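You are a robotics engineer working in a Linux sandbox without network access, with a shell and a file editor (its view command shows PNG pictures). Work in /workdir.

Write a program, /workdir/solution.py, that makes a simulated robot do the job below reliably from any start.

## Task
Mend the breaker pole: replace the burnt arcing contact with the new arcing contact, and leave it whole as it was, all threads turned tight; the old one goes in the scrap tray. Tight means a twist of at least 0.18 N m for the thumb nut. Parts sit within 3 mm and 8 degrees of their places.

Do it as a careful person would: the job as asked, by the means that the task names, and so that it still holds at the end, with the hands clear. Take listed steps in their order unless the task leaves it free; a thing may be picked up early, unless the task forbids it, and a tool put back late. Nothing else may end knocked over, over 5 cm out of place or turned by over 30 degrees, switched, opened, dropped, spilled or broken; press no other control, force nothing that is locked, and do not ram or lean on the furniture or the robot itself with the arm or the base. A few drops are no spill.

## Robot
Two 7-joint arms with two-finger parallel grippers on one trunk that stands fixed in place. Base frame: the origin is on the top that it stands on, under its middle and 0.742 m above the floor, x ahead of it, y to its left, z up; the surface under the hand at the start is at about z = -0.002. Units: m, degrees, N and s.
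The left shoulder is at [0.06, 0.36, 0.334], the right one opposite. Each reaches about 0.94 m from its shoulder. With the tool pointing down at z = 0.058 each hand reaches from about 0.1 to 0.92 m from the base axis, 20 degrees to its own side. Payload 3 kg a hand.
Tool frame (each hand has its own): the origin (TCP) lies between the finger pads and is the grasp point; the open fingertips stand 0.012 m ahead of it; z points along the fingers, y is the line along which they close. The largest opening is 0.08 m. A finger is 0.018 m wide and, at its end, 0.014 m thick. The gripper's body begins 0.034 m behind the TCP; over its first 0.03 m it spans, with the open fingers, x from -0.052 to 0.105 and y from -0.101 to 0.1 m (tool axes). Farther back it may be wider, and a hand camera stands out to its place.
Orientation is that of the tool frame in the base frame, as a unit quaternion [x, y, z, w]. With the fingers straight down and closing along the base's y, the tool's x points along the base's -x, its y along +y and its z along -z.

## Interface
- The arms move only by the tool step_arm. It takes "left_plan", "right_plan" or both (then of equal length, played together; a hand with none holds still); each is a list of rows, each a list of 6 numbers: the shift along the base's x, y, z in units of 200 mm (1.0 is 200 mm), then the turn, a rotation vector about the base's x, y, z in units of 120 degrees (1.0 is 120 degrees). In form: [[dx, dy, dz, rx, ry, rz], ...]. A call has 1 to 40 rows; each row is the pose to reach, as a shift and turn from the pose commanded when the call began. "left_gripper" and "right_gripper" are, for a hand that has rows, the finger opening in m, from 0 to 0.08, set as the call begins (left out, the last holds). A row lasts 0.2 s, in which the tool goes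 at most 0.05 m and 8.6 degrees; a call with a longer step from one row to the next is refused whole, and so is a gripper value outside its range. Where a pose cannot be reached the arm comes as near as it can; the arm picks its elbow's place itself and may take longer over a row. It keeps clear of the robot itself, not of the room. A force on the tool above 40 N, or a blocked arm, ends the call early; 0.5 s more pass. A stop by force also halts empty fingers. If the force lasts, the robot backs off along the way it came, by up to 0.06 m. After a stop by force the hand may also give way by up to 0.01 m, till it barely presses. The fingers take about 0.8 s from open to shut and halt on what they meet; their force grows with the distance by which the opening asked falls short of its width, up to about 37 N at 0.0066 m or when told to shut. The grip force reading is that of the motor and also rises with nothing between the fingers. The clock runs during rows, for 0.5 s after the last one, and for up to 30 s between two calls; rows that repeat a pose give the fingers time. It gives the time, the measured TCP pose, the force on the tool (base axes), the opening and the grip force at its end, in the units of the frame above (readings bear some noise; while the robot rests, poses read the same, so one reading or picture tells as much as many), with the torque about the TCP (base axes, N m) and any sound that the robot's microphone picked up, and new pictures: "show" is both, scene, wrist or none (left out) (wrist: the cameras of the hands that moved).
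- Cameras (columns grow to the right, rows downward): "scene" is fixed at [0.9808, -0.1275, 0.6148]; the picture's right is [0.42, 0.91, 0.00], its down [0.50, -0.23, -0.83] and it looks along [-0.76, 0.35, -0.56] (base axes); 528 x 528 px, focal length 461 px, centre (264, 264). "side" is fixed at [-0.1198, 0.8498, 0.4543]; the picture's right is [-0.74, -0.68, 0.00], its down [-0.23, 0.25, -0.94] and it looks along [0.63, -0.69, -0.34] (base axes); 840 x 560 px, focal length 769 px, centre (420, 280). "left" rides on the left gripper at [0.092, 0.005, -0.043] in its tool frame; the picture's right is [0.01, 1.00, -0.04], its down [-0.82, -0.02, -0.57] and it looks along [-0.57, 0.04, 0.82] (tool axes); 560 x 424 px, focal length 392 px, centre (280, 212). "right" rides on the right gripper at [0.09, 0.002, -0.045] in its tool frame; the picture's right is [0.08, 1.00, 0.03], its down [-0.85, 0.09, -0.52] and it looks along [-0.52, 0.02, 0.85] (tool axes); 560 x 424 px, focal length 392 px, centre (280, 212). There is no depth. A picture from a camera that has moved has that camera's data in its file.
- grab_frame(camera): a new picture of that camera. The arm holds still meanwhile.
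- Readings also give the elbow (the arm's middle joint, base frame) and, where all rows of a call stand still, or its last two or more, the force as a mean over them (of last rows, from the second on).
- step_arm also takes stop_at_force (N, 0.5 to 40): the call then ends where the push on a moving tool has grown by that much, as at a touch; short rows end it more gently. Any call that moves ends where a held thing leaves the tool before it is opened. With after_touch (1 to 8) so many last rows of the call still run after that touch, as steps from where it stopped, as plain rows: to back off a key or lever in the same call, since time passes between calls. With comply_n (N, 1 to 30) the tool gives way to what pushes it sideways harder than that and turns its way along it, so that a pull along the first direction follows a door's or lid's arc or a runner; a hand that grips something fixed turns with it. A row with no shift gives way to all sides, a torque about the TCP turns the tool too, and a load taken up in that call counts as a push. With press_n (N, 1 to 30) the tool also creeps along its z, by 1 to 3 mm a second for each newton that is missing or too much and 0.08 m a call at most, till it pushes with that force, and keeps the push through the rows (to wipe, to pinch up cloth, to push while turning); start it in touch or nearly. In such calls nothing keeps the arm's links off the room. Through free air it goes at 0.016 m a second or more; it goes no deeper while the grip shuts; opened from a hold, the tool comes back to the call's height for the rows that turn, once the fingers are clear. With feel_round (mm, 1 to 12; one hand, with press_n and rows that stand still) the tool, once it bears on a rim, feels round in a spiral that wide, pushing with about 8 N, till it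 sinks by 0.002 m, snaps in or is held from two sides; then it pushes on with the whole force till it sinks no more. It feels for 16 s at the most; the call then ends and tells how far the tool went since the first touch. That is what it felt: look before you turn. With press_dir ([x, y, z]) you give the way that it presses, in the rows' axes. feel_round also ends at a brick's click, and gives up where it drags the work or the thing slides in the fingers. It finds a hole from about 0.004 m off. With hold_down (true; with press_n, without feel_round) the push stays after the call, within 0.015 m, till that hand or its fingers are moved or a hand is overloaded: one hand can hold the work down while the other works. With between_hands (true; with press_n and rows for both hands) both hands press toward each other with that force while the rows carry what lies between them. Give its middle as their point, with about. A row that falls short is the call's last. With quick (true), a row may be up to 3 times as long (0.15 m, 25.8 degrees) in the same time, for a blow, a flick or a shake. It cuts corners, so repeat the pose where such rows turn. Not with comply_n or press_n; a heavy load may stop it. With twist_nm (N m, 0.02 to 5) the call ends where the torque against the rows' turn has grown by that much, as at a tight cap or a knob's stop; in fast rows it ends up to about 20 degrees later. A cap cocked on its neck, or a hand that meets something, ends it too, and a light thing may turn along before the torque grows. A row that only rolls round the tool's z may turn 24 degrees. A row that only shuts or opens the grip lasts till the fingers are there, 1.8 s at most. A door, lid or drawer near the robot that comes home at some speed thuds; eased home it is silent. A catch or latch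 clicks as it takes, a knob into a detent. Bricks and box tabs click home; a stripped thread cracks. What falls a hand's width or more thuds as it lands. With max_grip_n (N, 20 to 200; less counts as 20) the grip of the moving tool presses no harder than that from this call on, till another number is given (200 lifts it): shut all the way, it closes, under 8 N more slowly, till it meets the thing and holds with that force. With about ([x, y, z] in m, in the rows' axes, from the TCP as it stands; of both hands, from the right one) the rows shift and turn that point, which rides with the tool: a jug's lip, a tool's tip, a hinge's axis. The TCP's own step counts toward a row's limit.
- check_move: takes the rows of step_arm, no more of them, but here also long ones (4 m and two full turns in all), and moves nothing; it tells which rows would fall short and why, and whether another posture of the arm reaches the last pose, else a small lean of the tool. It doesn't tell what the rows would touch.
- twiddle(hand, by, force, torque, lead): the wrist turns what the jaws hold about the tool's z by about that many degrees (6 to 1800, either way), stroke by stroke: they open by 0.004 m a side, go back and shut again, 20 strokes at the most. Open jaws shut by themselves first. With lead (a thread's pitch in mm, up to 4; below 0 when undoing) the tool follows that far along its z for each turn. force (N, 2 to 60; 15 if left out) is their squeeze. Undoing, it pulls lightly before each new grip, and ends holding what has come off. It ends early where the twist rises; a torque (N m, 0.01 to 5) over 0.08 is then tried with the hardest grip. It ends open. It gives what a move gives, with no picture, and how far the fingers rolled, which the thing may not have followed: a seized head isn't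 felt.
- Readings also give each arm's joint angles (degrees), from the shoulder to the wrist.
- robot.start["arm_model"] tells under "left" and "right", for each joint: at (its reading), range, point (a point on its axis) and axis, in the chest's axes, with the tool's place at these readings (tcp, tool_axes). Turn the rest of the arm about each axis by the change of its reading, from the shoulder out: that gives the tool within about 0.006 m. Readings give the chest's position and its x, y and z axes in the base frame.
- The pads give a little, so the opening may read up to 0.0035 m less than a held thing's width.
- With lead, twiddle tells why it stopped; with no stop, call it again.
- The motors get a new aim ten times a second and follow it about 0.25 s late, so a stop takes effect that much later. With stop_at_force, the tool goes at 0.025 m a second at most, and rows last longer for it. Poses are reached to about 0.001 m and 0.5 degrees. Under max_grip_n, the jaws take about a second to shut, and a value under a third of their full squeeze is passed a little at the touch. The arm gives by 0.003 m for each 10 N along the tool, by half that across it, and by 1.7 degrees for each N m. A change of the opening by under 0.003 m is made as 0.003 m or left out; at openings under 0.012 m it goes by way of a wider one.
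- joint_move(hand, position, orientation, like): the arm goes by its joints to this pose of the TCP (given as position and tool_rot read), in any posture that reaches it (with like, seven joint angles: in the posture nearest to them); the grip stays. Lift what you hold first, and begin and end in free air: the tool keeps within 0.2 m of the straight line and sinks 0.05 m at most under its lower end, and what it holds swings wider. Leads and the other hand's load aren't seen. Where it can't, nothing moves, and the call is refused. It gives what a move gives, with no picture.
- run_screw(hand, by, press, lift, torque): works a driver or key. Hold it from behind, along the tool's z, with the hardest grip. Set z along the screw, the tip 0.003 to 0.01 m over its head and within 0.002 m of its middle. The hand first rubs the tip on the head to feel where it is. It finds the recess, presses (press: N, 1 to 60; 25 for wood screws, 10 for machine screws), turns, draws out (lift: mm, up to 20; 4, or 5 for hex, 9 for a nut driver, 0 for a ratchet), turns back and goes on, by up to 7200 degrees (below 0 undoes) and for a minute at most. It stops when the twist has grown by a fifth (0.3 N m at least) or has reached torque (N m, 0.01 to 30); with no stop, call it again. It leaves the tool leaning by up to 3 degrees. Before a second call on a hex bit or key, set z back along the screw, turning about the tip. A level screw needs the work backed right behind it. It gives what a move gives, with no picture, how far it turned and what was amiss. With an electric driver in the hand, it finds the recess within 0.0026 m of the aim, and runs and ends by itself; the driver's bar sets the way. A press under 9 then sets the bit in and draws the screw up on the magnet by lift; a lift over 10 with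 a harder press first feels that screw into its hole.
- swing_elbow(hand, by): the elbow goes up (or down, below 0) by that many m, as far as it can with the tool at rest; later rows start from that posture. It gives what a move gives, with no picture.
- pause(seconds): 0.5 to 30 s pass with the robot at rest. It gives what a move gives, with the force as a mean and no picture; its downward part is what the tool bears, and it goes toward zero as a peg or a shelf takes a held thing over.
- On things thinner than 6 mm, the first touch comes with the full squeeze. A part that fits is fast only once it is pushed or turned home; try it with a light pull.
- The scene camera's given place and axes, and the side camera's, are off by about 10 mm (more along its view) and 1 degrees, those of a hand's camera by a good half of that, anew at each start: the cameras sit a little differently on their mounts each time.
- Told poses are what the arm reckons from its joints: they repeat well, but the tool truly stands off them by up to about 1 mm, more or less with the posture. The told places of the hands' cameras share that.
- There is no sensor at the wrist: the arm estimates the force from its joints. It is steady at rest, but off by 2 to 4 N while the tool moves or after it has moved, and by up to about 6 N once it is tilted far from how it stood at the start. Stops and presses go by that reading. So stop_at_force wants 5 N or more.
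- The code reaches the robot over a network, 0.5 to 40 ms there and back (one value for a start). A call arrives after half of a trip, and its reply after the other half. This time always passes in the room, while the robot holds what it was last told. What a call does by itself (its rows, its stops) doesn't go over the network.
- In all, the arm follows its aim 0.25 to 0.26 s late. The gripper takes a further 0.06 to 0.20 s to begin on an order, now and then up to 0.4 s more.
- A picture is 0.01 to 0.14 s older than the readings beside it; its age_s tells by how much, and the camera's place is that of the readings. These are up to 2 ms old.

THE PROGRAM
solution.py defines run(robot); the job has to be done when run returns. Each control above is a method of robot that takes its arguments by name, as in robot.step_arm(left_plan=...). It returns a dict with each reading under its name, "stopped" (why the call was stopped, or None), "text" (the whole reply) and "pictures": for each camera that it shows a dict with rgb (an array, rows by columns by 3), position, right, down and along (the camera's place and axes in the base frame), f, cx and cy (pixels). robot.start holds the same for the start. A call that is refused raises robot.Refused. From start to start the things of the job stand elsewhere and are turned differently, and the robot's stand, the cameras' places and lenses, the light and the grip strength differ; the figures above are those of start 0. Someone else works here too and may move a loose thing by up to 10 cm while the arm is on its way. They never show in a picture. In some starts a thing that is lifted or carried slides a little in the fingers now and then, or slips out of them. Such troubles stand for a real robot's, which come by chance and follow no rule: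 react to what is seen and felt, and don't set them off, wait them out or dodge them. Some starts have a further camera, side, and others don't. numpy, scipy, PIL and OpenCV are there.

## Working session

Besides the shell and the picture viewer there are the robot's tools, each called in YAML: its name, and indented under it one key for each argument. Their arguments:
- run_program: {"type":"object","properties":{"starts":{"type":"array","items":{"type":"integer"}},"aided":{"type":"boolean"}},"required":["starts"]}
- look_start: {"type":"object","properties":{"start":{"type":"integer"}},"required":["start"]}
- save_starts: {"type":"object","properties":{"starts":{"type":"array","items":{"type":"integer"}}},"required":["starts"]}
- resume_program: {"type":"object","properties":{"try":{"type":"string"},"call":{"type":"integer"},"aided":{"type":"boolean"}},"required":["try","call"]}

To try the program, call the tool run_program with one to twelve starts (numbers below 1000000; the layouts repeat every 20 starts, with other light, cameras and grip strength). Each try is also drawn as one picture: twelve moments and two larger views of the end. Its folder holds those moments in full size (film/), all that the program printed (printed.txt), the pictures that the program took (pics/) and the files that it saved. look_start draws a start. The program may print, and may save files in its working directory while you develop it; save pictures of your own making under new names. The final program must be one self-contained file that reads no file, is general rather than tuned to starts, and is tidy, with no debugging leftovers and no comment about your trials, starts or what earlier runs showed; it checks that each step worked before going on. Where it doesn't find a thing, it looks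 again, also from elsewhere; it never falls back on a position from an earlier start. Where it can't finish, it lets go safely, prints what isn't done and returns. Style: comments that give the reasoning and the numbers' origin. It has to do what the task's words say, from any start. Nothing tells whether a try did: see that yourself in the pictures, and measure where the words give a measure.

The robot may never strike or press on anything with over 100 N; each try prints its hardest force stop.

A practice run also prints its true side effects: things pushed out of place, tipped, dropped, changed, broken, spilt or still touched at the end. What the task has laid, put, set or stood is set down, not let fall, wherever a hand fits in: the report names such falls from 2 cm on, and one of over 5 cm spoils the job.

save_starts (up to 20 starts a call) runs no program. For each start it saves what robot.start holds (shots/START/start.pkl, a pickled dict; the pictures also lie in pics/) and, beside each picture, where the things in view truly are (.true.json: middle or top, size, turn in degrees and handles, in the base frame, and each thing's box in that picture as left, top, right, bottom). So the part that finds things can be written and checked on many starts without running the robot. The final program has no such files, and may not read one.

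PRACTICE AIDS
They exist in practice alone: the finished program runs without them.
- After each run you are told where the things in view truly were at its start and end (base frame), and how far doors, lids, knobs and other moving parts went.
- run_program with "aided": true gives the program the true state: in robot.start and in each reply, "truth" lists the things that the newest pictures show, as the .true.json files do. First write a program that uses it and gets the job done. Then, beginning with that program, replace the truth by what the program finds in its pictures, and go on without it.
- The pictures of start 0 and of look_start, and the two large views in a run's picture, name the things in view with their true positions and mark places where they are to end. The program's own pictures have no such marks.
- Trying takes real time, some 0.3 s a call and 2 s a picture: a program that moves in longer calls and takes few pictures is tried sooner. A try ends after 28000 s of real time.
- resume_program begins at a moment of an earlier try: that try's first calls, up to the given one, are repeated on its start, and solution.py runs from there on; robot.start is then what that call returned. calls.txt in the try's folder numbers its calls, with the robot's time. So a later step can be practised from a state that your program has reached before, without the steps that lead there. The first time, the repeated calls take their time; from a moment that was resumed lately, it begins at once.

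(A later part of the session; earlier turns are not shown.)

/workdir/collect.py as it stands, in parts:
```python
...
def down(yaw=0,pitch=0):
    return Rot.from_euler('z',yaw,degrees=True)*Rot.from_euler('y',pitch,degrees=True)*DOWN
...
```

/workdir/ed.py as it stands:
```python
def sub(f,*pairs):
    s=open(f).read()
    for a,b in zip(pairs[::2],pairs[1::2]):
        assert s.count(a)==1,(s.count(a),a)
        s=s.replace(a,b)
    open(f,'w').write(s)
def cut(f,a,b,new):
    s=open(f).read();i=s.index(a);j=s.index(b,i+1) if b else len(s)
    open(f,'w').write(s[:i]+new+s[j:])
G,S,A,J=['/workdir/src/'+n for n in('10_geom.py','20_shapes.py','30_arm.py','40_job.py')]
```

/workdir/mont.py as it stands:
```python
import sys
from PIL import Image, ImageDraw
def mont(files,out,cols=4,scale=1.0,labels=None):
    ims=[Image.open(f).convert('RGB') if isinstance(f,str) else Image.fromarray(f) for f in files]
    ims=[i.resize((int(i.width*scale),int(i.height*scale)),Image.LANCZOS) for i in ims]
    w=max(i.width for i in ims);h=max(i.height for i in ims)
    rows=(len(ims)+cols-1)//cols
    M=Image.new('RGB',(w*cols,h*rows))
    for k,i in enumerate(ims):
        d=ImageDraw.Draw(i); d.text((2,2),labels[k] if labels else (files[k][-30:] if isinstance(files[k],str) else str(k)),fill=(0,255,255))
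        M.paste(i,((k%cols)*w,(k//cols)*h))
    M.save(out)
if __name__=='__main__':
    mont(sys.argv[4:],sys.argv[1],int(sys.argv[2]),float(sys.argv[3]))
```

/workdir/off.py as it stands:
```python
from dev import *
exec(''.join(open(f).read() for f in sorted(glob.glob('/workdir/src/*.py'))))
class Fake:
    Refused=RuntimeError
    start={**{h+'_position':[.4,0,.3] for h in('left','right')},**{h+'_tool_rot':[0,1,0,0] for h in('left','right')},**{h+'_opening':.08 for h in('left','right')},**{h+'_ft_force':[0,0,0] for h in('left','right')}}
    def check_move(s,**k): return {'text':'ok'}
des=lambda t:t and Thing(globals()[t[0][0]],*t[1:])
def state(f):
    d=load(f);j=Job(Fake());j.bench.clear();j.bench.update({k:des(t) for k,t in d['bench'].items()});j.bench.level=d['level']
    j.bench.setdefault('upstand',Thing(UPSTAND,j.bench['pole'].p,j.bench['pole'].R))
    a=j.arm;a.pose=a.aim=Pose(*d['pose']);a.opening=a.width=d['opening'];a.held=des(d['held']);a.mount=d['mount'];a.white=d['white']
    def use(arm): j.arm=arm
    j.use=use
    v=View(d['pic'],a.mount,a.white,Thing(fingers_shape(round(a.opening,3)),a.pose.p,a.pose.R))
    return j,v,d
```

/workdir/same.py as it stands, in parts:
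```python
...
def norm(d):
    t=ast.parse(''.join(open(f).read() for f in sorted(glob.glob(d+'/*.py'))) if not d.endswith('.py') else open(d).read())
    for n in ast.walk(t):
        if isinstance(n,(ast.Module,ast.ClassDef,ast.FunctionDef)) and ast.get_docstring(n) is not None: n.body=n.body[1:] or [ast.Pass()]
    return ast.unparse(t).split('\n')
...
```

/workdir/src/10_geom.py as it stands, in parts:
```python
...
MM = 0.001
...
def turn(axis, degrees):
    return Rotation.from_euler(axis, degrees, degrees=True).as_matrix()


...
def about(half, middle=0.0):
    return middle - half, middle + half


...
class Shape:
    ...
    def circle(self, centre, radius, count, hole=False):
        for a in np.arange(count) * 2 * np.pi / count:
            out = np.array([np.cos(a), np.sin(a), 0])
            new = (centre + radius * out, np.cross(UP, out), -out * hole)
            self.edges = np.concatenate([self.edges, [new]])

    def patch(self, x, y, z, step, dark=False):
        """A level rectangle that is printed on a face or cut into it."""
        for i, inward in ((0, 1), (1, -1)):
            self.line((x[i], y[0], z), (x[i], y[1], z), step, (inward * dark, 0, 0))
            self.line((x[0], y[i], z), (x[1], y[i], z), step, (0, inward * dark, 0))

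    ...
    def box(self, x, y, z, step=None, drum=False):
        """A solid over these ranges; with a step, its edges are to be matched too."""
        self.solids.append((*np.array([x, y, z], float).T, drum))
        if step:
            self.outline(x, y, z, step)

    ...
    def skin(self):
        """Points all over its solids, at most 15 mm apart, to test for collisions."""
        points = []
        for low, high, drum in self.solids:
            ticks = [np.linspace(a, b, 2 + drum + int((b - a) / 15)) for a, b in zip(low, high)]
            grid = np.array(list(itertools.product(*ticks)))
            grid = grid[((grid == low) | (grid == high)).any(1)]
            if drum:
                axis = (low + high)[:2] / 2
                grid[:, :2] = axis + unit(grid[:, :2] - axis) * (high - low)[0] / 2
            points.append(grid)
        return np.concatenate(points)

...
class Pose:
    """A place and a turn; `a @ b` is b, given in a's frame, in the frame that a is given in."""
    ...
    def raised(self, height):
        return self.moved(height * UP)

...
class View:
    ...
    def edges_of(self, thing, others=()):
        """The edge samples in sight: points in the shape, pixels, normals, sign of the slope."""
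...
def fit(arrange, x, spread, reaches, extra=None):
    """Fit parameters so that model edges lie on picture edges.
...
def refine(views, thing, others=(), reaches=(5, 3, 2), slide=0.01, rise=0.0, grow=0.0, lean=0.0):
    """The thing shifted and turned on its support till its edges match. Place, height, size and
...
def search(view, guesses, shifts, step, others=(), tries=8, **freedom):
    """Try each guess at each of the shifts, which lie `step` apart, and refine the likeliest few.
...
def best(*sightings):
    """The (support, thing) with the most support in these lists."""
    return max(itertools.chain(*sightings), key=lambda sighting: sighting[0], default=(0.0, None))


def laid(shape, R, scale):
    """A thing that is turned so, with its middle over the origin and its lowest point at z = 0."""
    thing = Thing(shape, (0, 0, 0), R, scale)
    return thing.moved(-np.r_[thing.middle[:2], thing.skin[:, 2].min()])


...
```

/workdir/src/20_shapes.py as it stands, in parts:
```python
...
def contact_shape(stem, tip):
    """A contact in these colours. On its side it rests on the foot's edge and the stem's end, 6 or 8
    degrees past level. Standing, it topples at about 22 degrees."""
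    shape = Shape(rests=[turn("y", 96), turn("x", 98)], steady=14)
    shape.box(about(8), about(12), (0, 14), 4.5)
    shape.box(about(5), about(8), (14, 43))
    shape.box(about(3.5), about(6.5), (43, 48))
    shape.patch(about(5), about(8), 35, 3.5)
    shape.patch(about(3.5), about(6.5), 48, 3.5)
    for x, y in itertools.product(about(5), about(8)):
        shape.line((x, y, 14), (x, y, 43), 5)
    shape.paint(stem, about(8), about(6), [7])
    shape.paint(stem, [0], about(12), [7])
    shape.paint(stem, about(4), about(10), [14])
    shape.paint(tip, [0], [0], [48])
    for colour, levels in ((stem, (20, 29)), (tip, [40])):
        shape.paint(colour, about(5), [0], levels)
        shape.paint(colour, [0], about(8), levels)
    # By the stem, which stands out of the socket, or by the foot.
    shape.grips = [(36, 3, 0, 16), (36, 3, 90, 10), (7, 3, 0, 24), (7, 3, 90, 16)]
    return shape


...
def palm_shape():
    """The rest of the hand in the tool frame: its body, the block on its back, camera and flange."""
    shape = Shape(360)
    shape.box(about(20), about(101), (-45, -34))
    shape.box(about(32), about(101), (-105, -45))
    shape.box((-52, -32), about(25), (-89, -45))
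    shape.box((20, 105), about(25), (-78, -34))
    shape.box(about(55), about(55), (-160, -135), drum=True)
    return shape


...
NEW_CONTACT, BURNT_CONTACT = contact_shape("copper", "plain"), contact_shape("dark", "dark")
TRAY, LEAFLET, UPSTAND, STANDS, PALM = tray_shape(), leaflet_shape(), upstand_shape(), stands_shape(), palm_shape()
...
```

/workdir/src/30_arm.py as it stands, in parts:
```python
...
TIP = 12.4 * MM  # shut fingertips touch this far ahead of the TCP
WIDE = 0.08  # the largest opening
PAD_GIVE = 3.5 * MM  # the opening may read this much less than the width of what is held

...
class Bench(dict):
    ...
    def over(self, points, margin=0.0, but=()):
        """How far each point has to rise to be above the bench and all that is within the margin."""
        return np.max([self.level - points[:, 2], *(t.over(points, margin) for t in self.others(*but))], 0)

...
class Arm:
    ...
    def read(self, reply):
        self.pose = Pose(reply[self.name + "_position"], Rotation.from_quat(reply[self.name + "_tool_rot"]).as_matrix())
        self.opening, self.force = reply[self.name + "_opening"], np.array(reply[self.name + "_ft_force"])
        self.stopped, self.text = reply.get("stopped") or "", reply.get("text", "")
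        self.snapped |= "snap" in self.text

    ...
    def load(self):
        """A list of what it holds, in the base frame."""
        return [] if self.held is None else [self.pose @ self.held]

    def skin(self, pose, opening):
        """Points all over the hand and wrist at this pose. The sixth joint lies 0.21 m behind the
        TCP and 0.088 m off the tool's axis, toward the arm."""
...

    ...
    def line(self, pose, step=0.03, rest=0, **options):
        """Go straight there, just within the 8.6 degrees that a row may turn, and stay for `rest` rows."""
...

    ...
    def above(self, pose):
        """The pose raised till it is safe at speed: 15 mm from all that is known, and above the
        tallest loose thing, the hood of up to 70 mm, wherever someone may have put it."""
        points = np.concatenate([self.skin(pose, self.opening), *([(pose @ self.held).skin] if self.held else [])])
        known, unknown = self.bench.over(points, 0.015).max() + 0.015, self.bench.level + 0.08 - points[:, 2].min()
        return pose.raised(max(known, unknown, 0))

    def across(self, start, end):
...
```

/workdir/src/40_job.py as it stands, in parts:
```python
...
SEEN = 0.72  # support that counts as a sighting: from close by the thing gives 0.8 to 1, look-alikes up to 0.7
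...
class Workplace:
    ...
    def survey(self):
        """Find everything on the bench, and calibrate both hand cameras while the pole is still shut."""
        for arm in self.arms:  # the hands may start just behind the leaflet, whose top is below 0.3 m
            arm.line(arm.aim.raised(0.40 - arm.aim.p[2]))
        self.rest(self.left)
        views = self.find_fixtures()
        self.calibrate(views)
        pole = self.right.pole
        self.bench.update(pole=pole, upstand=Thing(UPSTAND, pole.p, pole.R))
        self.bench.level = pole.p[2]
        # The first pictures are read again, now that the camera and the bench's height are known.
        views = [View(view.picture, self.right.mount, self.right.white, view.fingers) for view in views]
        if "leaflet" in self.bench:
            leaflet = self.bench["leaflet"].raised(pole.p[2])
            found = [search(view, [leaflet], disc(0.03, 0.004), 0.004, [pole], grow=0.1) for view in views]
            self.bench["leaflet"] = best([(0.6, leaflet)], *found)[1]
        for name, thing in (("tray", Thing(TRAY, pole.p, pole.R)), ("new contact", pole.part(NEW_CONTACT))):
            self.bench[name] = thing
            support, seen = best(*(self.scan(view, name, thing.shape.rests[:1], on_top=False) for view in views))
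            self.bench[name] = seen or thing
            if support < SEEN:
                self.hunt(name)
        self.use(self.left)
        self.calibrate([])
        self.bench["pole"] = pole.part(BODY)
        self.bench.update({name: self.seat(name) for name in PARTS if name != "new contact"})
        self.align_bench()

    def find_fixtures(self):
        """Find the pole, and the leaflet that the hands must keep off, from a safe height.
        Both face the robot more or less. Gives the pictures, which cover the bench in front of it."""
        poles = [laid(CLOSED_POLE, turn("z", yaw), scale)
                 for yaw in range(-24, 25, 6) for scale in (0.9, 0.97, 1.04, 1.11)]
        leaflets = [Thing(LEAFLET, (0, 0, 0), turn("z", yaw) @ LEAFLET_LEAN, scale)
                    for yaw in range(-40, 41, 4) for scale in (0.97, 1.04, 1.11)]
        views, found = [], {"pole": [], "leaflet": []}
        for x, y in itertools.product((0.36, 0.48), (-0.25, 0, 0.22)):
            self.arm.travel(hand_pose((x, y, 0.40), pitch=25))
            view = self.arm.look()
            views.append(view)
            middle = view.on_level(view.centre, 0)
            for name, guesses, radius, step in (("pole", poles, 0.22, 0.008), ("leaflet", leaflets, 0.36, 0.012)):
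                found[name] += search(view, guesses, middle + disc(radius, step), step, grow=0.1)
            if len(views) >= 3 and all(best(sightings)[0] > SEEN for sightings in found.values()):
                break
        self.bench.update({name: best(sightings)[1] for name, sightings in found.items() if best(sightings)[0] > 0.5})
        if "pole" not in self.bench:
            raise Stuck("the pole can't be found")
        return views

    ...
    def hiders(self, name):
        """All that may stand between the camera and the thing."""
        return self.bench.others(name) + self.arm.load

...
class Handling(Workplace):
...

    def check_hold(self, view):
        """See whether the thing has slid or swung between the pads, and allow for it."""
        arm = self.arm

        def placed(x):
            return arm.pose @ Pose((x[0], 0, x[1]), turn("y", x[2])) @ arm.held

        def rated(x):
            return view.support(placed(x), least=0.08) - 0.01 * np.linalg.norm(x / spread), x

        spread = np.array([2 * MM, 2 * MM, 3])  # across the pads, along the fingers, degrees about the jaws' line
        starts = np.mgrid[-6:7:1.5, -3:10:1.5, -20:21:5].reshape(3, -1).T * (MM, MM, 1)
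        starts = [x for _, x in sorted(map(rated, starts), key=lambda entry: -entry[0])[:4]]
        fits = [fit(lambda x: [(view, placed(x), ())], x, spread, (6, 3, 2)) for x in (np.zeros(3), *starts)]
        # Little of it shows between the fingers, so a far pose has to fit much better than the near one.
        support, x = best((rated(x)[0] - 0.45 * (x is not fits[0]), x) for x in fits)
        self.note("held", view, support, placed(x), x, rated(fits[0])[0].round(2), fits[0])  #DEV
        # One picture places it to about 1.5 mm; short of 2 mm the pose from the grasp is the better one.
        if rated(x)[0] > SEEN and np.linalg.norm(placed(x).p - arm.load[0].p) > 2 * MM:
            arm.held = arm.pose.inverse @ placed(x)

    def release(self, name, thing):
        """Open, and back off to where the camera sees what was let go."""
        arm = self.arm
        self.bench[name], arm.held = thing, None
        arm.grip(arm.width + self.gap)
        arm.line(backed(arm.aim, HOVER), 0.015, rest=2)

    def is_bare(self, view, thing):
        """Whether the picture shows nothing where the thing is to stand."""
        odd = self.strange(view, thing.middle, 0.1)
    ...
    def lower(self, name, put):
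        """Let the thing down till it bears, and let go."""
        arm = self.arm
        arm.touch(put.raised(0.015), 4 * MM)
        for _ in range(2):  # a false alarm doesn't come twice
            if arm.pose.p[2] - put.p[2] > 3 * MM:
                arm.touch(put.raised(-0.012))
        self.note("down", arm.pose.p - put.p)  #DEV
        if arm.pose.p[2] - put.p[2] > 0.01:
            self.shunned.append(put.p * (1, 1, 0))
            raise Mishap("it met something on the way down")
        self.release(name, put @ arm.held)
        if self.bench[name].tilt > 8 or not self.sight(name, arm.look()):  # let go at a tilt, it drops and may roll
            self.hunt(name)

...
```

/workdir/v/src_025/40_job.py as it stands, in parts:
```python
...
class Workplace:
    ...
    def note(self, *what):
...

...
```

View /workdir/v/m.png

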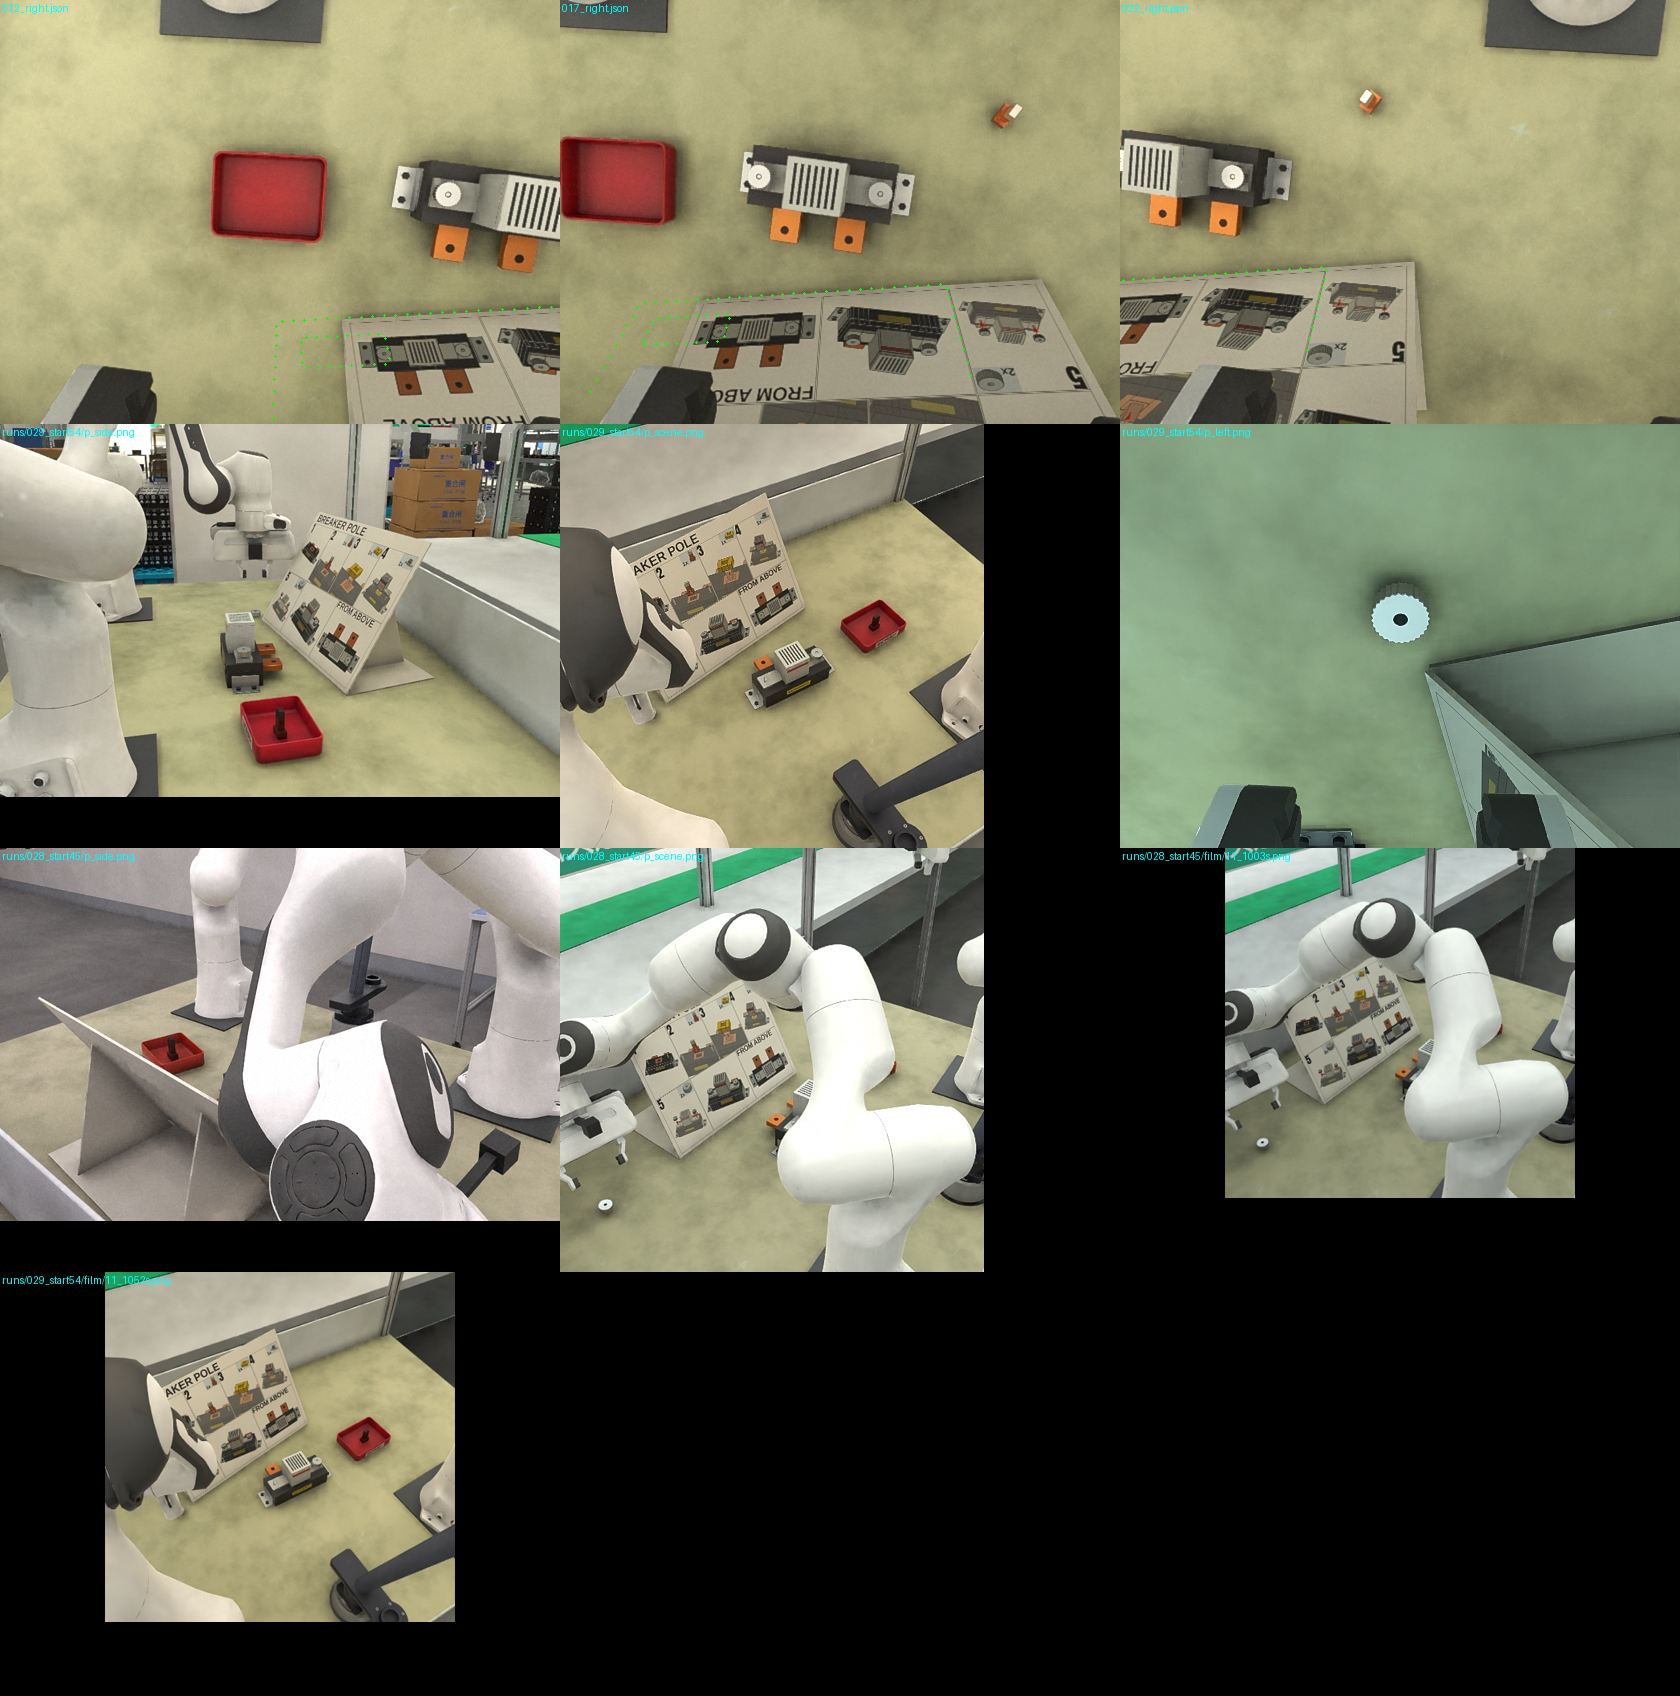

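```bash
cd /workdir; cat > leaf3.py <<'E'
from off import *
import json,time,sys
from PIL import Image
def true(s):
    for f in glob.glob(f'shots/{s%20}/pics/*.true.json'):
        j=json.load(open(f));j=j if isinstance(j,list) else j.get('things',j)
        for t in j:
            if t['name']=='leaflet': return np.array(t['centre'])
out=[]
for d in sorted(glob.glob('runs/01[89]_*')+glob.glob('runs/02[04567]_*')):
    s=int(d.split('start')[1]);j,v,D=state(sorted(glob.glob(d+'/01_*.pkl'))[0]);t=j.bench['leaflet']
    e=((t.at((142,0,0))-true(s))*1e3)[:2].round()
    out.append((d[5:],e))
print(len(out),[o for o in out if abs(o[1]).max()>15]); print(np.median([o[1] for o in out],0))
E
python leaf3.py; python - <<'E'
import pickle
s=pickle.load(open('/workdir/shots/0/start.pkl','rb'))
m=s['arm_model']['left']; print([j['range'] for j in m['joints']] if 'joints' in m else m)
E
```

```text
84 [('018_start11', array([-16.,   4.])), ('018_start13', array([-19.,  10.])), ('018_start16', array([-18.,  -1.])), ('018_start17', array([-18.,   5.])), ('018_start2', array([-20.,   4.])), ('018_start6', array([-24.,  -2.])), ('018_start7', array([-16.,   7.])), ('018_start8', array([-16.,   8.])), ('018_start9', array([-19.,  -0.])), ('019_start0', array([-17.,  -1.])), ('019_start1', array([-16.,  -8.])), ('019_start10', array([-17.,  -1.])), ('019_start14', array([-17.,   2.])), ('019_start15', array([-17.,  -6.])), ('019_start17', array([-18.,   5.])), ('019_start18', array([-17.,   9.])), ('019_start19', array([-17.,  -4.])), ('019_start2', array([-20.,   4.])), ('019_start3', array([-17.,   2.])), ('019_start6', array([-20.,   7.])), ('019_start9', array([-19.,  -0.])), ('020_start20', array([-16.,   2.])), ('020_start21', array([-16.,  -5.])), ('020_start22', array([-19.,   4.])),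 ('020_start23', array([-17.,   2.])), ('020_start26', array([-20.,   7.])), ('020_start29', array([-19.,  -1.])), ('020_start30', array([-17.,   2.])), ('020_start34', array([-17.,   3.])), ('020_start35', array([-21.,  -6.])), ('020_start37', array([-17.,   8.])), ('020_start38', array([-16.,   9.])), ('020_start39', array([-17.,  -7.])), ('024_start0', array([-17.,  -0.])), ('024_start1', array([-16.,  -3.])), ('024_start10', array([-17.,  -1.])), ('024_start12', array([-16.,  -1.])), ('024_start14', array([-17.,   2.])), ('024_start15', array([-17.,  -6.])), ('024_start17', array([-18.,   5.])), ('024_start18', array([-17.,   9.])), ('024_start19', array([-17.,  -7.])), ('024_start2', array([-21.,   4.])), ('024_start3', array([-17.,   1.])), ('024_start9', array([-19.,  -1.])), ('025_start0', array([-18.,  -6.])), ('025_start1', array([-16.,  -3.])), ('025_start10', array([-18.,  -1.])), ('025_start13', array([-20.,   5.])), ('025_start15', array([-18.,  -3.])), ('025_start17', array([-18.,   5.])), ('025_start18', array([-17.,   8.])), ('025_start19', array([-18.,  -4.])), ('025_start2', array([-21.,   4.])), ('025_start4', array([-17., -11.])), ('025_start6', array([-19.,   7.])), ('025_start9', array([-19.,  -1.])), ('026_start25', array([-17.,  -0.])), ('026_start27', array([-17.,   5.])), ('026_start28', array([-18.,  17.])), ('026_start31', array([-18.,   3.])), ('026_start32', array([-16.,  -2.])), ('026_start33', array([-20.,   4.])), ('026_start36', array([-18.,   2.])), ('026_start40', array([ -11., -103.])), ('026_start41', array([-16.,  -3.])), ('026_start42', array([-19.,   8.])), ('026_start57', array([-14.,  18.])), ('027_start43', array([-21.,  -4.])), ('027_start44', array([-16.,   0.])), ('027_start45', array([-17.,   4.])), ('027_start46', array([-19.,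   7.])), ('027_start47', array([-17.,   5.])), ('027_start48', array([-17.,   3.])), ('027_start49', array([-19.,  -0.])), ('027_start50', array([-17.,  -2.])), ('027_start51', array([-19.,   2.])), ('027_start52', array([-17.,  -0.])), ('027_start53', array([-19.,   5.])), ('027_start54', array([-10., -96.]))]
[-17.   2.]
{'at': [-15.84, -21.02, 0.25, 136.52, 0.11, 64.53, -15.63], 'range': [[-164.0, 164.0], [-99.0, 99.0], [-164.0, 164.0], [6.0, 174.0], [-164.0, 164.0], [-33.0, 179.0], [-209.0, 119.0]], 'point': [[0.06, 0.36, 0.0], [0.06, 0.36, 0.0], [-0.0491, 0.3291, 0.295], [0.0251, 0.3497, 0.3246], [0.3931, 0.4527, 0.2337], [0.3931, 0.4527, 0.2337], [0.4778, 0.4764, 0.1267]], 'axis': [[0.0, 0.0, -1.0], [-0.273, 0.962, 0.0], [0.3451, 0.0979, -0.9334], [-0.269, 0.9631, 0.0016], [-0.8691, -0.2435, 0.4305], [-0.2698, 0.9629, -0.0001], [0.0005, 0.0002, 1.0]], 'slides': [False, False, False, False, False, False, False], 'tcp': [0.4777, 0.4764, 0.0267], 'tool_axes': [[-1.0, -0.0004, 0.0005], [-0.0004, 1.0, -0.0002], [-0.0005, -0.0002, -1.0]]}
```

```bash
cd /workdir && cp -r src v/src_027 && python - <<'E'
from ed import *
sub(G,'''def laid(shape, R, scale):
''','''def agreed(views, sightings, others=()):
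    """Of the fair sightings, the thing that all pictures together support best, or None. In one
    picture alone, a printed line can pass for an edge."""
    def rated(thing):
        return sum(view.support(refine([view], thing, others, (10, 5, 3, 2)), others) for view in views), thing

    return best(rated(thing) for support, thing in sightings if support > 0.5)[1]


def laid(shape, R, scale):
''',
'''            points.append(grid)
''','''            points.append(np.unique(grid.round(6), axis=0))
''')
sub(J,'''            self.bench["leaflet"] = best([(0.6, leaflet)], *found)[1]
''','''            self.bench["leaflet"] = best([(0.6, leaflet)], *found)[1]
''',
'''        self.bench.update({name: best(sightings)[1] for name, sightings in found.items() if best(sightings)[0] > 0.5})
''','''        self.bench.update({name: thing for name, sightings in found.items() if (thing := agreed(views, sightings))})
''',
'''        if arm.pose.p[2] - put.p[2] > 0.01:
''','''        if arm.pose.p[2] - put.p[2] > SLIDE:
''')
cut(J,'    def check_hold(','    def release(','''    def check_hold(self, view):
        """See whether the thing has slid or swung between the pads, and allow for it."""
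        arm = self.arm
        spread = np.array([2 * MM, 2 * MM, 3])  # across the pads, along the fingers, degrees about the jaws' line

        def placed(x):
            return arm.pose @ Pose((x[0], 0, x[1]), turn("y", x[2])) @ arm.held

        def support(x):
            return view.support(placed(x), least=0.08)

        def merit(x):
            return support(x) - 0.01 * np.linalg.norm(x / spread)

        def fitted(x):
            return fit(lambda x: [(view, placed(x), ())], x, spread, (6, 3, 2))

        x = near = fitted(np.zeros(3))
        # Little of it shows between the fingers, so a far pose has to fit better than the near one by 0.45.
        if merit(near) < 1 - 0.45:
            top = arm.held.skin[:, 2].min()  # it can be anywhere from the palm to the fingertips
            starts = np.mgrid[-6 * MM:7 * MM:1.5 * MM, -0.034 - top:TIP - top:1.5 * MM, -20:21:5].reshape(3, -1).T
            far = max(map(fitted, sorted(starts, key=merit)[-4:]), key=merit)
            x = far if merit(far) > merit(near) + 0.45 else near
        self.note("held", view, support(x), placed(x), x, merit(near).round(2), near)  #DEV
        # One picture places it to about 1.5 mm; short of 2 mm the pose from the grasp is the better one.
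        if support(x) > SEEN and np.linalg.norm(placed(x).p - arm.load[0].p) > 2 * MM:
            arm.held = arm.pose.inverse @ placed(x)

''')
sub(S,'''    shape.box(about(55), about(55), (-160, -135), drum=True)
''','''    shape.box(about(55), about(55), (-290, -135), drum=True)
''','its body, the block on its back, camera and flange.','its body, the block on its back, camera and last joint.')
sub(A,'''PAD_GIVE = ''','''SLIDE = 0.025  # about as far as a thing can slide down between the pads and still be held
PAD_GIVE = ''',
'''        points = np.concatenate([self.skin(pose, self.opening), *([(pose @ self.held).skin] if self.held else [])])
        known, unknown = self.bench.over(points, 0.015).max() + 0.015, self.bench.level + 0.08 - points[:, 2].min()
        return pose.raised(max(known, unknown, 0))
''','''        def rise(points, clearance):
            return max(self.bench.over(points, 0.015).max() + clearance, self.bench.level + 0.08 - points[:, 2].min())

        load = rise((pose @ self.held).skin, SLIDE + 0.005) if self.held else 0
        return pose.raised(max(rise(self.skin(pose, self.opening), 0.015), load, 0))
''',
'''wherever someone may have put it."""''','''wherever someone may have put it. What it holds
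        has to pass even if it has slid down."""''')
E
cat > t14.py <<'E'
from off import *
import time,sys
print(len(PALM.skin))
fs=sorted(glob.glob('runs/02[067]_*/*_held.pkl'))[int(sys.argv[1])::2];T=0
for f in fs:
    if 'start44' in f and int(f.split('/')[-1][:2])>13: continue
    j,v,d=state(f);rec=[]
    j.note=lambda *a: rec.append(a)
    h=j.arm.held;t=time.process_time();j.check_hold(v);T=max(T,time.process_time()-t)
    _,_,q,th,x,qn,_=rec[0]
    old=des(d['thing']);diff=np.linalg.norm(old.p-th.p)*1e3
    if j.arm.held is not h or diff>1: print(f[5:-9],'%.2f near %.2f'%(q,qn),(x*[1e3,1e3,1]).round(1),'diff to old %.1f'%diff,j.arm.held is not h,flush=True)
print(len(fs),T)
E
(python t14.py 0 > v/a.txt & python t14.py 1 > v/b.txt; wait; cat v/a.txt v/b.txt | sort)
```

```text
020_start20/14 0.88 near 0.87 [-0.3  0.3 -2.7] diff to old 0.0 True
020_start21/12 0.89 near 0.88 [-1.7  0.4 -1.2] diff to old 0.0 True
020_start21/30 1.00 near 0.28 [-4.6 -8.9 -5. ] diff to old 13.1 True
020_start22/18 0.97 near 0.97 [ 1.  -0.9  0.9] diff to old 0.0 True
020_start23/22 0.84 near 0.82 [-0.6  0.1 -3.1] diff to old 0.0 True
020_start26/18 0.87 near 0.86 [-0.4  0.1 -3. ] diff to old 0.0 True
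020_start29/14 0.82 near 0.81 [-0.5 -0.4 -2.6] diff to old 0.0 True
020_start35/11 1.00 near 0.41 [-0.5  3.  -0.3] diff to old 0.0 True
020_start35/19 0.87 near 0.86 [-0.4 -0.1 -2.7] diff to old 0.0 True
020_start37/23 0.86 near 0.85 [-1.4  1.1 -1.3] diff to old 0.0 True
020_start39/19 0.95 near 0.94 [ 0.1 -0.  -3.4] diff to old 0.0 True
026_start24/14 0.83 near 0.82 [-1.1  1.  -2.5] diff to old 0.0 True
026_start24/19 0.86 near 0.85 [-0.3 -0.1 -2.6] diff to old 0.0 True
026_start25/11 0.88 near 0.30 [-5.9 -5.4 10. ] diff to old 9.9 True
026_start27/11 0.96 near 0.26 [-5.7 -5.7  8.6] diff to old 10.6 True
026_start31/14 0.81 near 0.80 [-0.7 -0.1 -2.4] diff to old 0.0 True
026_start32/19 0.85 near 0.84 [-0.  -0.6 -3.1] diff to old 0.0 True
026_start33/19 0.93 near 0.91 [-0.2  0.3 -3.4] diff to old 0.0 True
026_start41/15 0.95 near 0.95 [-1.1  0.6 -1.9] diff to old 0.0 True
026_start41/20 0.91 near 0.90 [-0.1 -0.  -3.2] diff to old 0.0 True
026_start41/23 1.00 near 0.42 [-6.  -6.6 -0. ] diff to old 12.2 True
026_start42/19 0.84 near 0.82 [-0.1  1.1 -5. ] diff to old 0.0 True
026_start42/22 0.92 near 0.91 [-0.1  2.4  1. ] diff to old 0.0 True
027_start44/08 0.95 near 0.08 [-0.1 16.9  0.4] diff to old 17.3 True
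027_start44/09 0.95 near 0.07 [-0.4 16.9  0.4] diff to old 16.4 True
027_start44/10 0.95 near 0.07 [-0.1 20.7  0.6] diff to old 20.2 True
027_start44/11 0.94 near 0.13 [-0.2 20.3  0.6] diff to old 20.2 True
027_start44/12 0.95 near 0.11 [-0.1 20.3  0.5] diff to old 20.1 True
027_start44/13 0.91 near 0.12 [-0.1 20.2  0.4] diff to old 20.5 True
027_start50/02 0.94 near 0.92 [-0.4  2.5  0.9] diff to old 0.0 True
027_start50/14 0.80 near 0.80 [-1.   0.1 -1.9] diff to old 0.0 True
027_start50/19 0.85 near 0.84 [-0.4 -0.7 -2.4] diff to old 0.0 True
027_start51/14 0.90 near 0.89 [-0.5 -0.  -2.6] diff to old 0.0 True
027_start51/19 0.89 near 0.88 [-0.5  0.2 -2.3] diff to old 0.0 True
027_start52/19 0.79 near 0.78 [-0.3 -0.2 -3.4] diff to old 0.0 True
027_start53/19 0.82 near 0.81 [-0.7  0.4 -2.3] diff to old 0.0 True
027_start54/02 0.83 near 0.12 [-1.7  3.7 -0.4] diff to old 8.1 True
1164
1164
196 2.541705908999999
196 2.553567000000001
```

```bash
cd /workdir && python - <<'E'
from ed import *
sub(J,'''            top = arm.held.skin[:, 2].min()  # it can be anywhere from the palm to the fingertips
            starts = np.mgrid[-6 * MM:7 * MM:1.5 * MM, -0.034 - top:TIP - top:1.5 * MM, -20:21:5].reshape(3, -1).T
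''','''            depth = (TIP - arm.held.skin[:, 2].min()) / MM  # it can slide till its top is at the fingertips
            starts = np.mgrid[-6:7:1.5, -3:max(depth, 10):1.5, -20:21:5].reshape(3, -1).T * (MM, MM, 1)
''')
E
cat > t15.py <<'E'
from off import *
import re
from mont import mont
for f in sorted(glob.glob('runs/02[067]_*/log.txt')):
    step='';L=open(f).read().split('\n')
    for i,l in enumerate(L):
        if '>> ' in l and 'hunt' not in l: step=l.split('>> ')[1].strip()
        m=re.search(r'_held (\S+) .*\) +\[(.*?)\] (\S+) \[',l)
        if m: h=(m.group(1),' '.join(m.group(2).split()));miss=''
        if 'missed' in l: miss='MISS'
        if '] insert' in l and (miss or 'contact' in step): print(f[14:16],step[7:11],*h,miss,' '.join(l.split('insert')[1].split()),end=' | ')
ims=[]
for f in ['027_start51/19','026_start33/19','027_start50/19']:
    j,v,d=state(f'runs/{f}_held.pkl');t=j.arm.load[0]
    im=cv2.resize(np.ascontiguousarray(d['pic']['rgb'][244:424,190:370]),None,fx=3,fy=3,interpolation=cv2.INTER_CUBIC)
    for p in v.edges_of(t)[1]: cv2.circle(im,tuple(((p-(190,244)+.5)*3).astype(int)),2,(0,255,0),-1)
    ims.append(im)
mont(ims,'v/m.png',3)
E
python t15.py; grep -h "carry" runs/025_start{0,2,4}/log.txt | grep -E "op 1[5-7]" | head -8 | cut -c1-140
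```

```text
20 new  0.99 -0.01 -0.5 -1.73  [-0.32 0.44 0.05] -0.01 | 21 new  0.66 -0.56 0.26 -2.98  [-0.34 -0.3 0.18] -0.06 | 22 new  0.87 0.51 -1.01 -2.37  [ 0.21 -0.67 0.1 ] 0.05 | 23 new  0.82 -0.62 0.08 -3.14 MISS [ 1.62 0.47 -0.24] -0.03 | 26 new  0.80 -0.84 -0.78 -1.14  [ 0.21 -0.48 0.12] 0.17 | 29 new  0.80 -0.27 0.51 -0.74  [-0.3 -0.78 -0.18] -0.04 | 30 new  0.89 -0.07 0.14 -2.98 MISS [ 0.06 0.23 -0.07] -0.31 | 30 righ 0.97 0.02 -0.02 -2.08 MISS [ 0.1 -0.56 -0.07] -0.4 | 34 new  0.96 0.06 -0.62 -0.21  [-0.09 0.28 -0.13] -0.36 | 35 new  0.86 -0.36 -0.1 -2.67  [ 0.85 -0.24 0.47] 0.07 | 37 new  0.81 0.96 -0.2 -0.35  [0.02 0.12 0.14] 0.33 | 37 righ 0.94 -0. 0.83 -0.85 MISS [-0.04 -1.18 1.32] -0.05 | 37 left 0.82 -0.33 0.37 1.01 MISS [-0.34 0.79 -0.78] -0.7 | 38 new  0.82 0.45 -0.16 -0.99  [-0.29 0.01 0.39] 0.31 | 39 new  0.94 0.08 -0.03 -3.37  [ 1.02 -0.28 0.35] -0.14 | 24 new  0.85 -0.34 -0.08 -2.64  [ 1.1 -0.3 0.4] 0.06 | 25 new  0.99 -0.57 -0.72 1.82  [-0.03 0.34 -1.03] 0.34 | 27 new  0.88 0.23 0.26 -2.29  [-0.09 -0.17 0.38] 0.05 | 27 righ 0.85 0.1 0.71 -1.43 MISS [ 0.17 -0.66 0.48] -0.16 | 28 new  0.80 0.38 -0.07 -2.18  [-0.03 0.39 -0.11] 0.4 | 31 new  0.86 0.3 -0.52 -3.07  [ 0.01 -0.21 0.15] -0.18 | 32 new  0.84 -0.04 -0.58 -3.06  [0.72 0.58 0.64] -0.01 | 33 new  0.91 -0.24 0.29 -3.44  [ 0.71 -0.76 0.21] 0.08 | 36 new  0.92 0.11 -0.05 -0.44  [0.27 0.4 0.11] 0.07 | 40 new  0.81 0.15 0.31 -2.89  [0.29 0.48 0.41] -0.2 | 41 new  0.90 -0.06 -0.03 -3.18 MISS [ 0.97 -0.35 -0.13] 0.02 | 42 new  0.82 -0.08 1.12 -4.97 MISS [ 2.1 -0.36 -0.94] -0.0 | 57 new  0.87 -0.76 -0.2 -0.25  [-0.35 -0.02 -0.46] 0.23 | 43 new  0.57 -1.02 0.44 -2.46  [ 0.21 0.08 -0.37] -0.42 | 45 new  0.87 -0.58 -0.03 -2.02  [-0.03 0.11 0.03] 0.2 | 46 new  1.00 0.4 0.17 -1.13  [ 0.1 -0.07 0.67] -0.16 |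 47 new  0.75 0.21 0.58 -2.29  [-0.49 -0.44 -0.15] 0.02 | 48 new  0.77 0.96 -0.29 -1.03  [ 0.28 0.22 -0.19] 0.19 | 49 new  0.92 0.31 0.11 0.22  [-0.12 0.2 0.07] -0.2 | 50 new  0.84 -0.37 -0.72 -2.35  [0.92 0.06 0.39] -0.09 | 50 left 0.94 -1.3 1.2 -0.52 MISS [ 0.91 -0.28 -0.62] -0.48 | 51 new  0.88 -0.52 0.16 -2.32  [ 0.92 -0.35 0.21] -0.14 | 51 righ 0.94 0.25 -0.25 -1.89 MISS [ 0.09 -0.46 0.46] 0.19 | 52 new  0.78 -0.26 -0.24 -3.36  [0.93 0.02 0.5 ] 0.1 | 53 new  0.81 -0.7 0.45 -2.34 MISS [ 1.73 -0.17 -0.03] 0.08 | 53 left 0.92 0.28 0.59 -0.54 MISS [ 0.71 -1.05 0.17] -0.01 | 54 new  0.97 1.35 -0.64 -3.28  [ 0.71 0.03 -0.25] 0.09 | [373 635]       carry z0.092 op 16.0 grip 37 ERR [ 0.4  0.4 -0.2] yaw -0.3 tilt 1 tool [-0.5  0.4 -0.2]
[380 641]       carry z0.121 op 16.0 grip 37 ERR [-1.7  0.4 -0.5] yaw -0.1 tilt 0 tool [ 1.7 -0.1 -0.5]
[381 642]       carry z0.121 op 16.0 grip 37 ERR [-1.4 -0.  -0.8] yaw 0.5 tilt 3 tool [ 1.3 -0.4 -0.8]
[329 580]       carry z0.082 op 15.4 grip 32 ERR [ 0.3 -0.6 -0. ] yaw 0.2 tilt 0 tool [0.3 0.6 0. ]
[352 614]       carry z0.110 op 15.4 grip 32 ERR [ 0.2 -0.5  0. ] yaw -0.0 tilt 0 tool [0.1 0.5 0. ]
[356 621]       carry z0.086 op 15.4 grip 32 ERR [ 1.3  0.1 -1. ] yaw 0.2 tilt 2 tool [ 1.3 -0.2 -0.9]
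[363 609]       carry z0.088 op 16.3 grip 40 ERR [ 0.7  0.3 -0.2] yaw -0.2 tilt 0 tool [ 0.8 -0.3 -0.2]
[369 618]       carry z0.049 op 16.3 grip 40 ERR [ 1.7 -0.5 -0.3] yaw -0.3 tilt 2 tool [ 1.7  0.2 -0.2]
```

View /workdir/v/m.png

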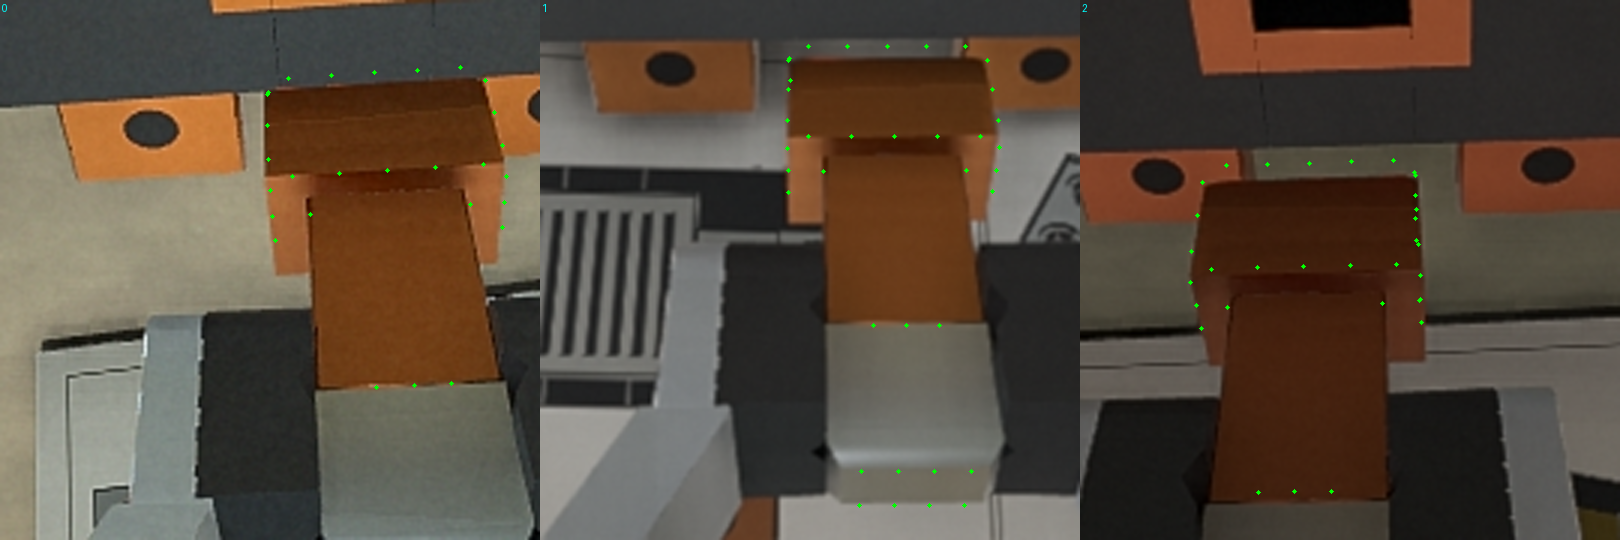

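```bash
cd /workdir && python - <<'E'
from ed import *
sub(S,'''    shape.box(about(8), about(12), (0, 14), 4.5)
''','''    shape.box(about(8), about(12), (0, 14))
''','''    shape.patch(about(5), about(8), 35, 3.5)
''','''    shape.patch(about(8 - INSET), about(12 - INSET), 0, 4.5)  # the foot's lower half tapers
    shape.patch(about(8), about(12), 14, 4.5)
    shape.patch(about(5), about(8), 35, 3.5)
''','''    for x, y in itertools.product(about(5), about(8)):
        shape.line((x, y, 14), (x, y, 43), 5)
''','''    for x, y in itertools.product((-1, 1), repeat=2):
        shape.line((8 * x, 12 * y, 5), (8 * x, 12 * y, 14), 3)
        shape.line((5 * x, 8 * y, 14), (5 * x, 8 * y, 43), 5)
''')
E
cat > t16.py <<'E'
import sys,builtins
builtins.INSET=float(sys.argv[1])
from off import *
X=[];Q=[]
for f in sorted(glob.glob('runs/02[67]_*/*_held.pkl')):
    j,v,d=state(f);rec=[]
    if j.arm.held.shape is not NEW_CONTACT: continue
    j.note=lambda *a: rec.append(a);j.check_hold(v);X.append([rec[0][2],*(rec[0][4]*[1e3,1e3,1]),np.linalg.norm(rec[0][3].p-(Pose(*d['pose'])@des(d['held'])).p)*1e3])
for f in sorted(glob.glob('runs/02[567]_*/*_contact.pkl')):
    j,v,d=state(f);t=des(d['thing']);n='new contact' if 'new' in f else 'burnt contact'
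    if t: Q.append((t.tilt>8,v.support(refine([v],t,j.hiders(n)),j.hiders(n))))
Q=np.array(Q)
print(INSET,np.mean(X,0).round(2),np.std(X,0).round(2),np.max(X,0)[-1].round(1),[Q[Q[:,0]==k,1].mean().round(3) for k in(0,1)])
E
for a in "0 1.0" "1.4 1.8"; do for b in $a; do python t16.py $b & done; wait; done
```

```text
1.0 [ 0.95 -0.1   0.06 -0.15  0.73] [0.09 0.53 0.5  0.75 0.37] 1.4 [np.float64(0.927), np.float64(0.638)]
0.0 [ 0.85 -0.05 -0.04 -1.99  1.66] [0.09 0.57 0.48 1.56 0.83] 3.5 [np.float64(0.907), np.float64(0.61)]
1.4 [ 0.95 -0.09  0.05 -0.12  0.71] [0.09 0.53 0.51 0.68 0.35] 1.4 [np.float64(0.927), np.float64(0.634)]
1.8 [ 0.94 -0.07  0.04 -0.07  0.7 ] [0.1  0.54 0.52 0.63 0.35] 1.4 [np.float64(0.927), np.float64(0.635)]
```

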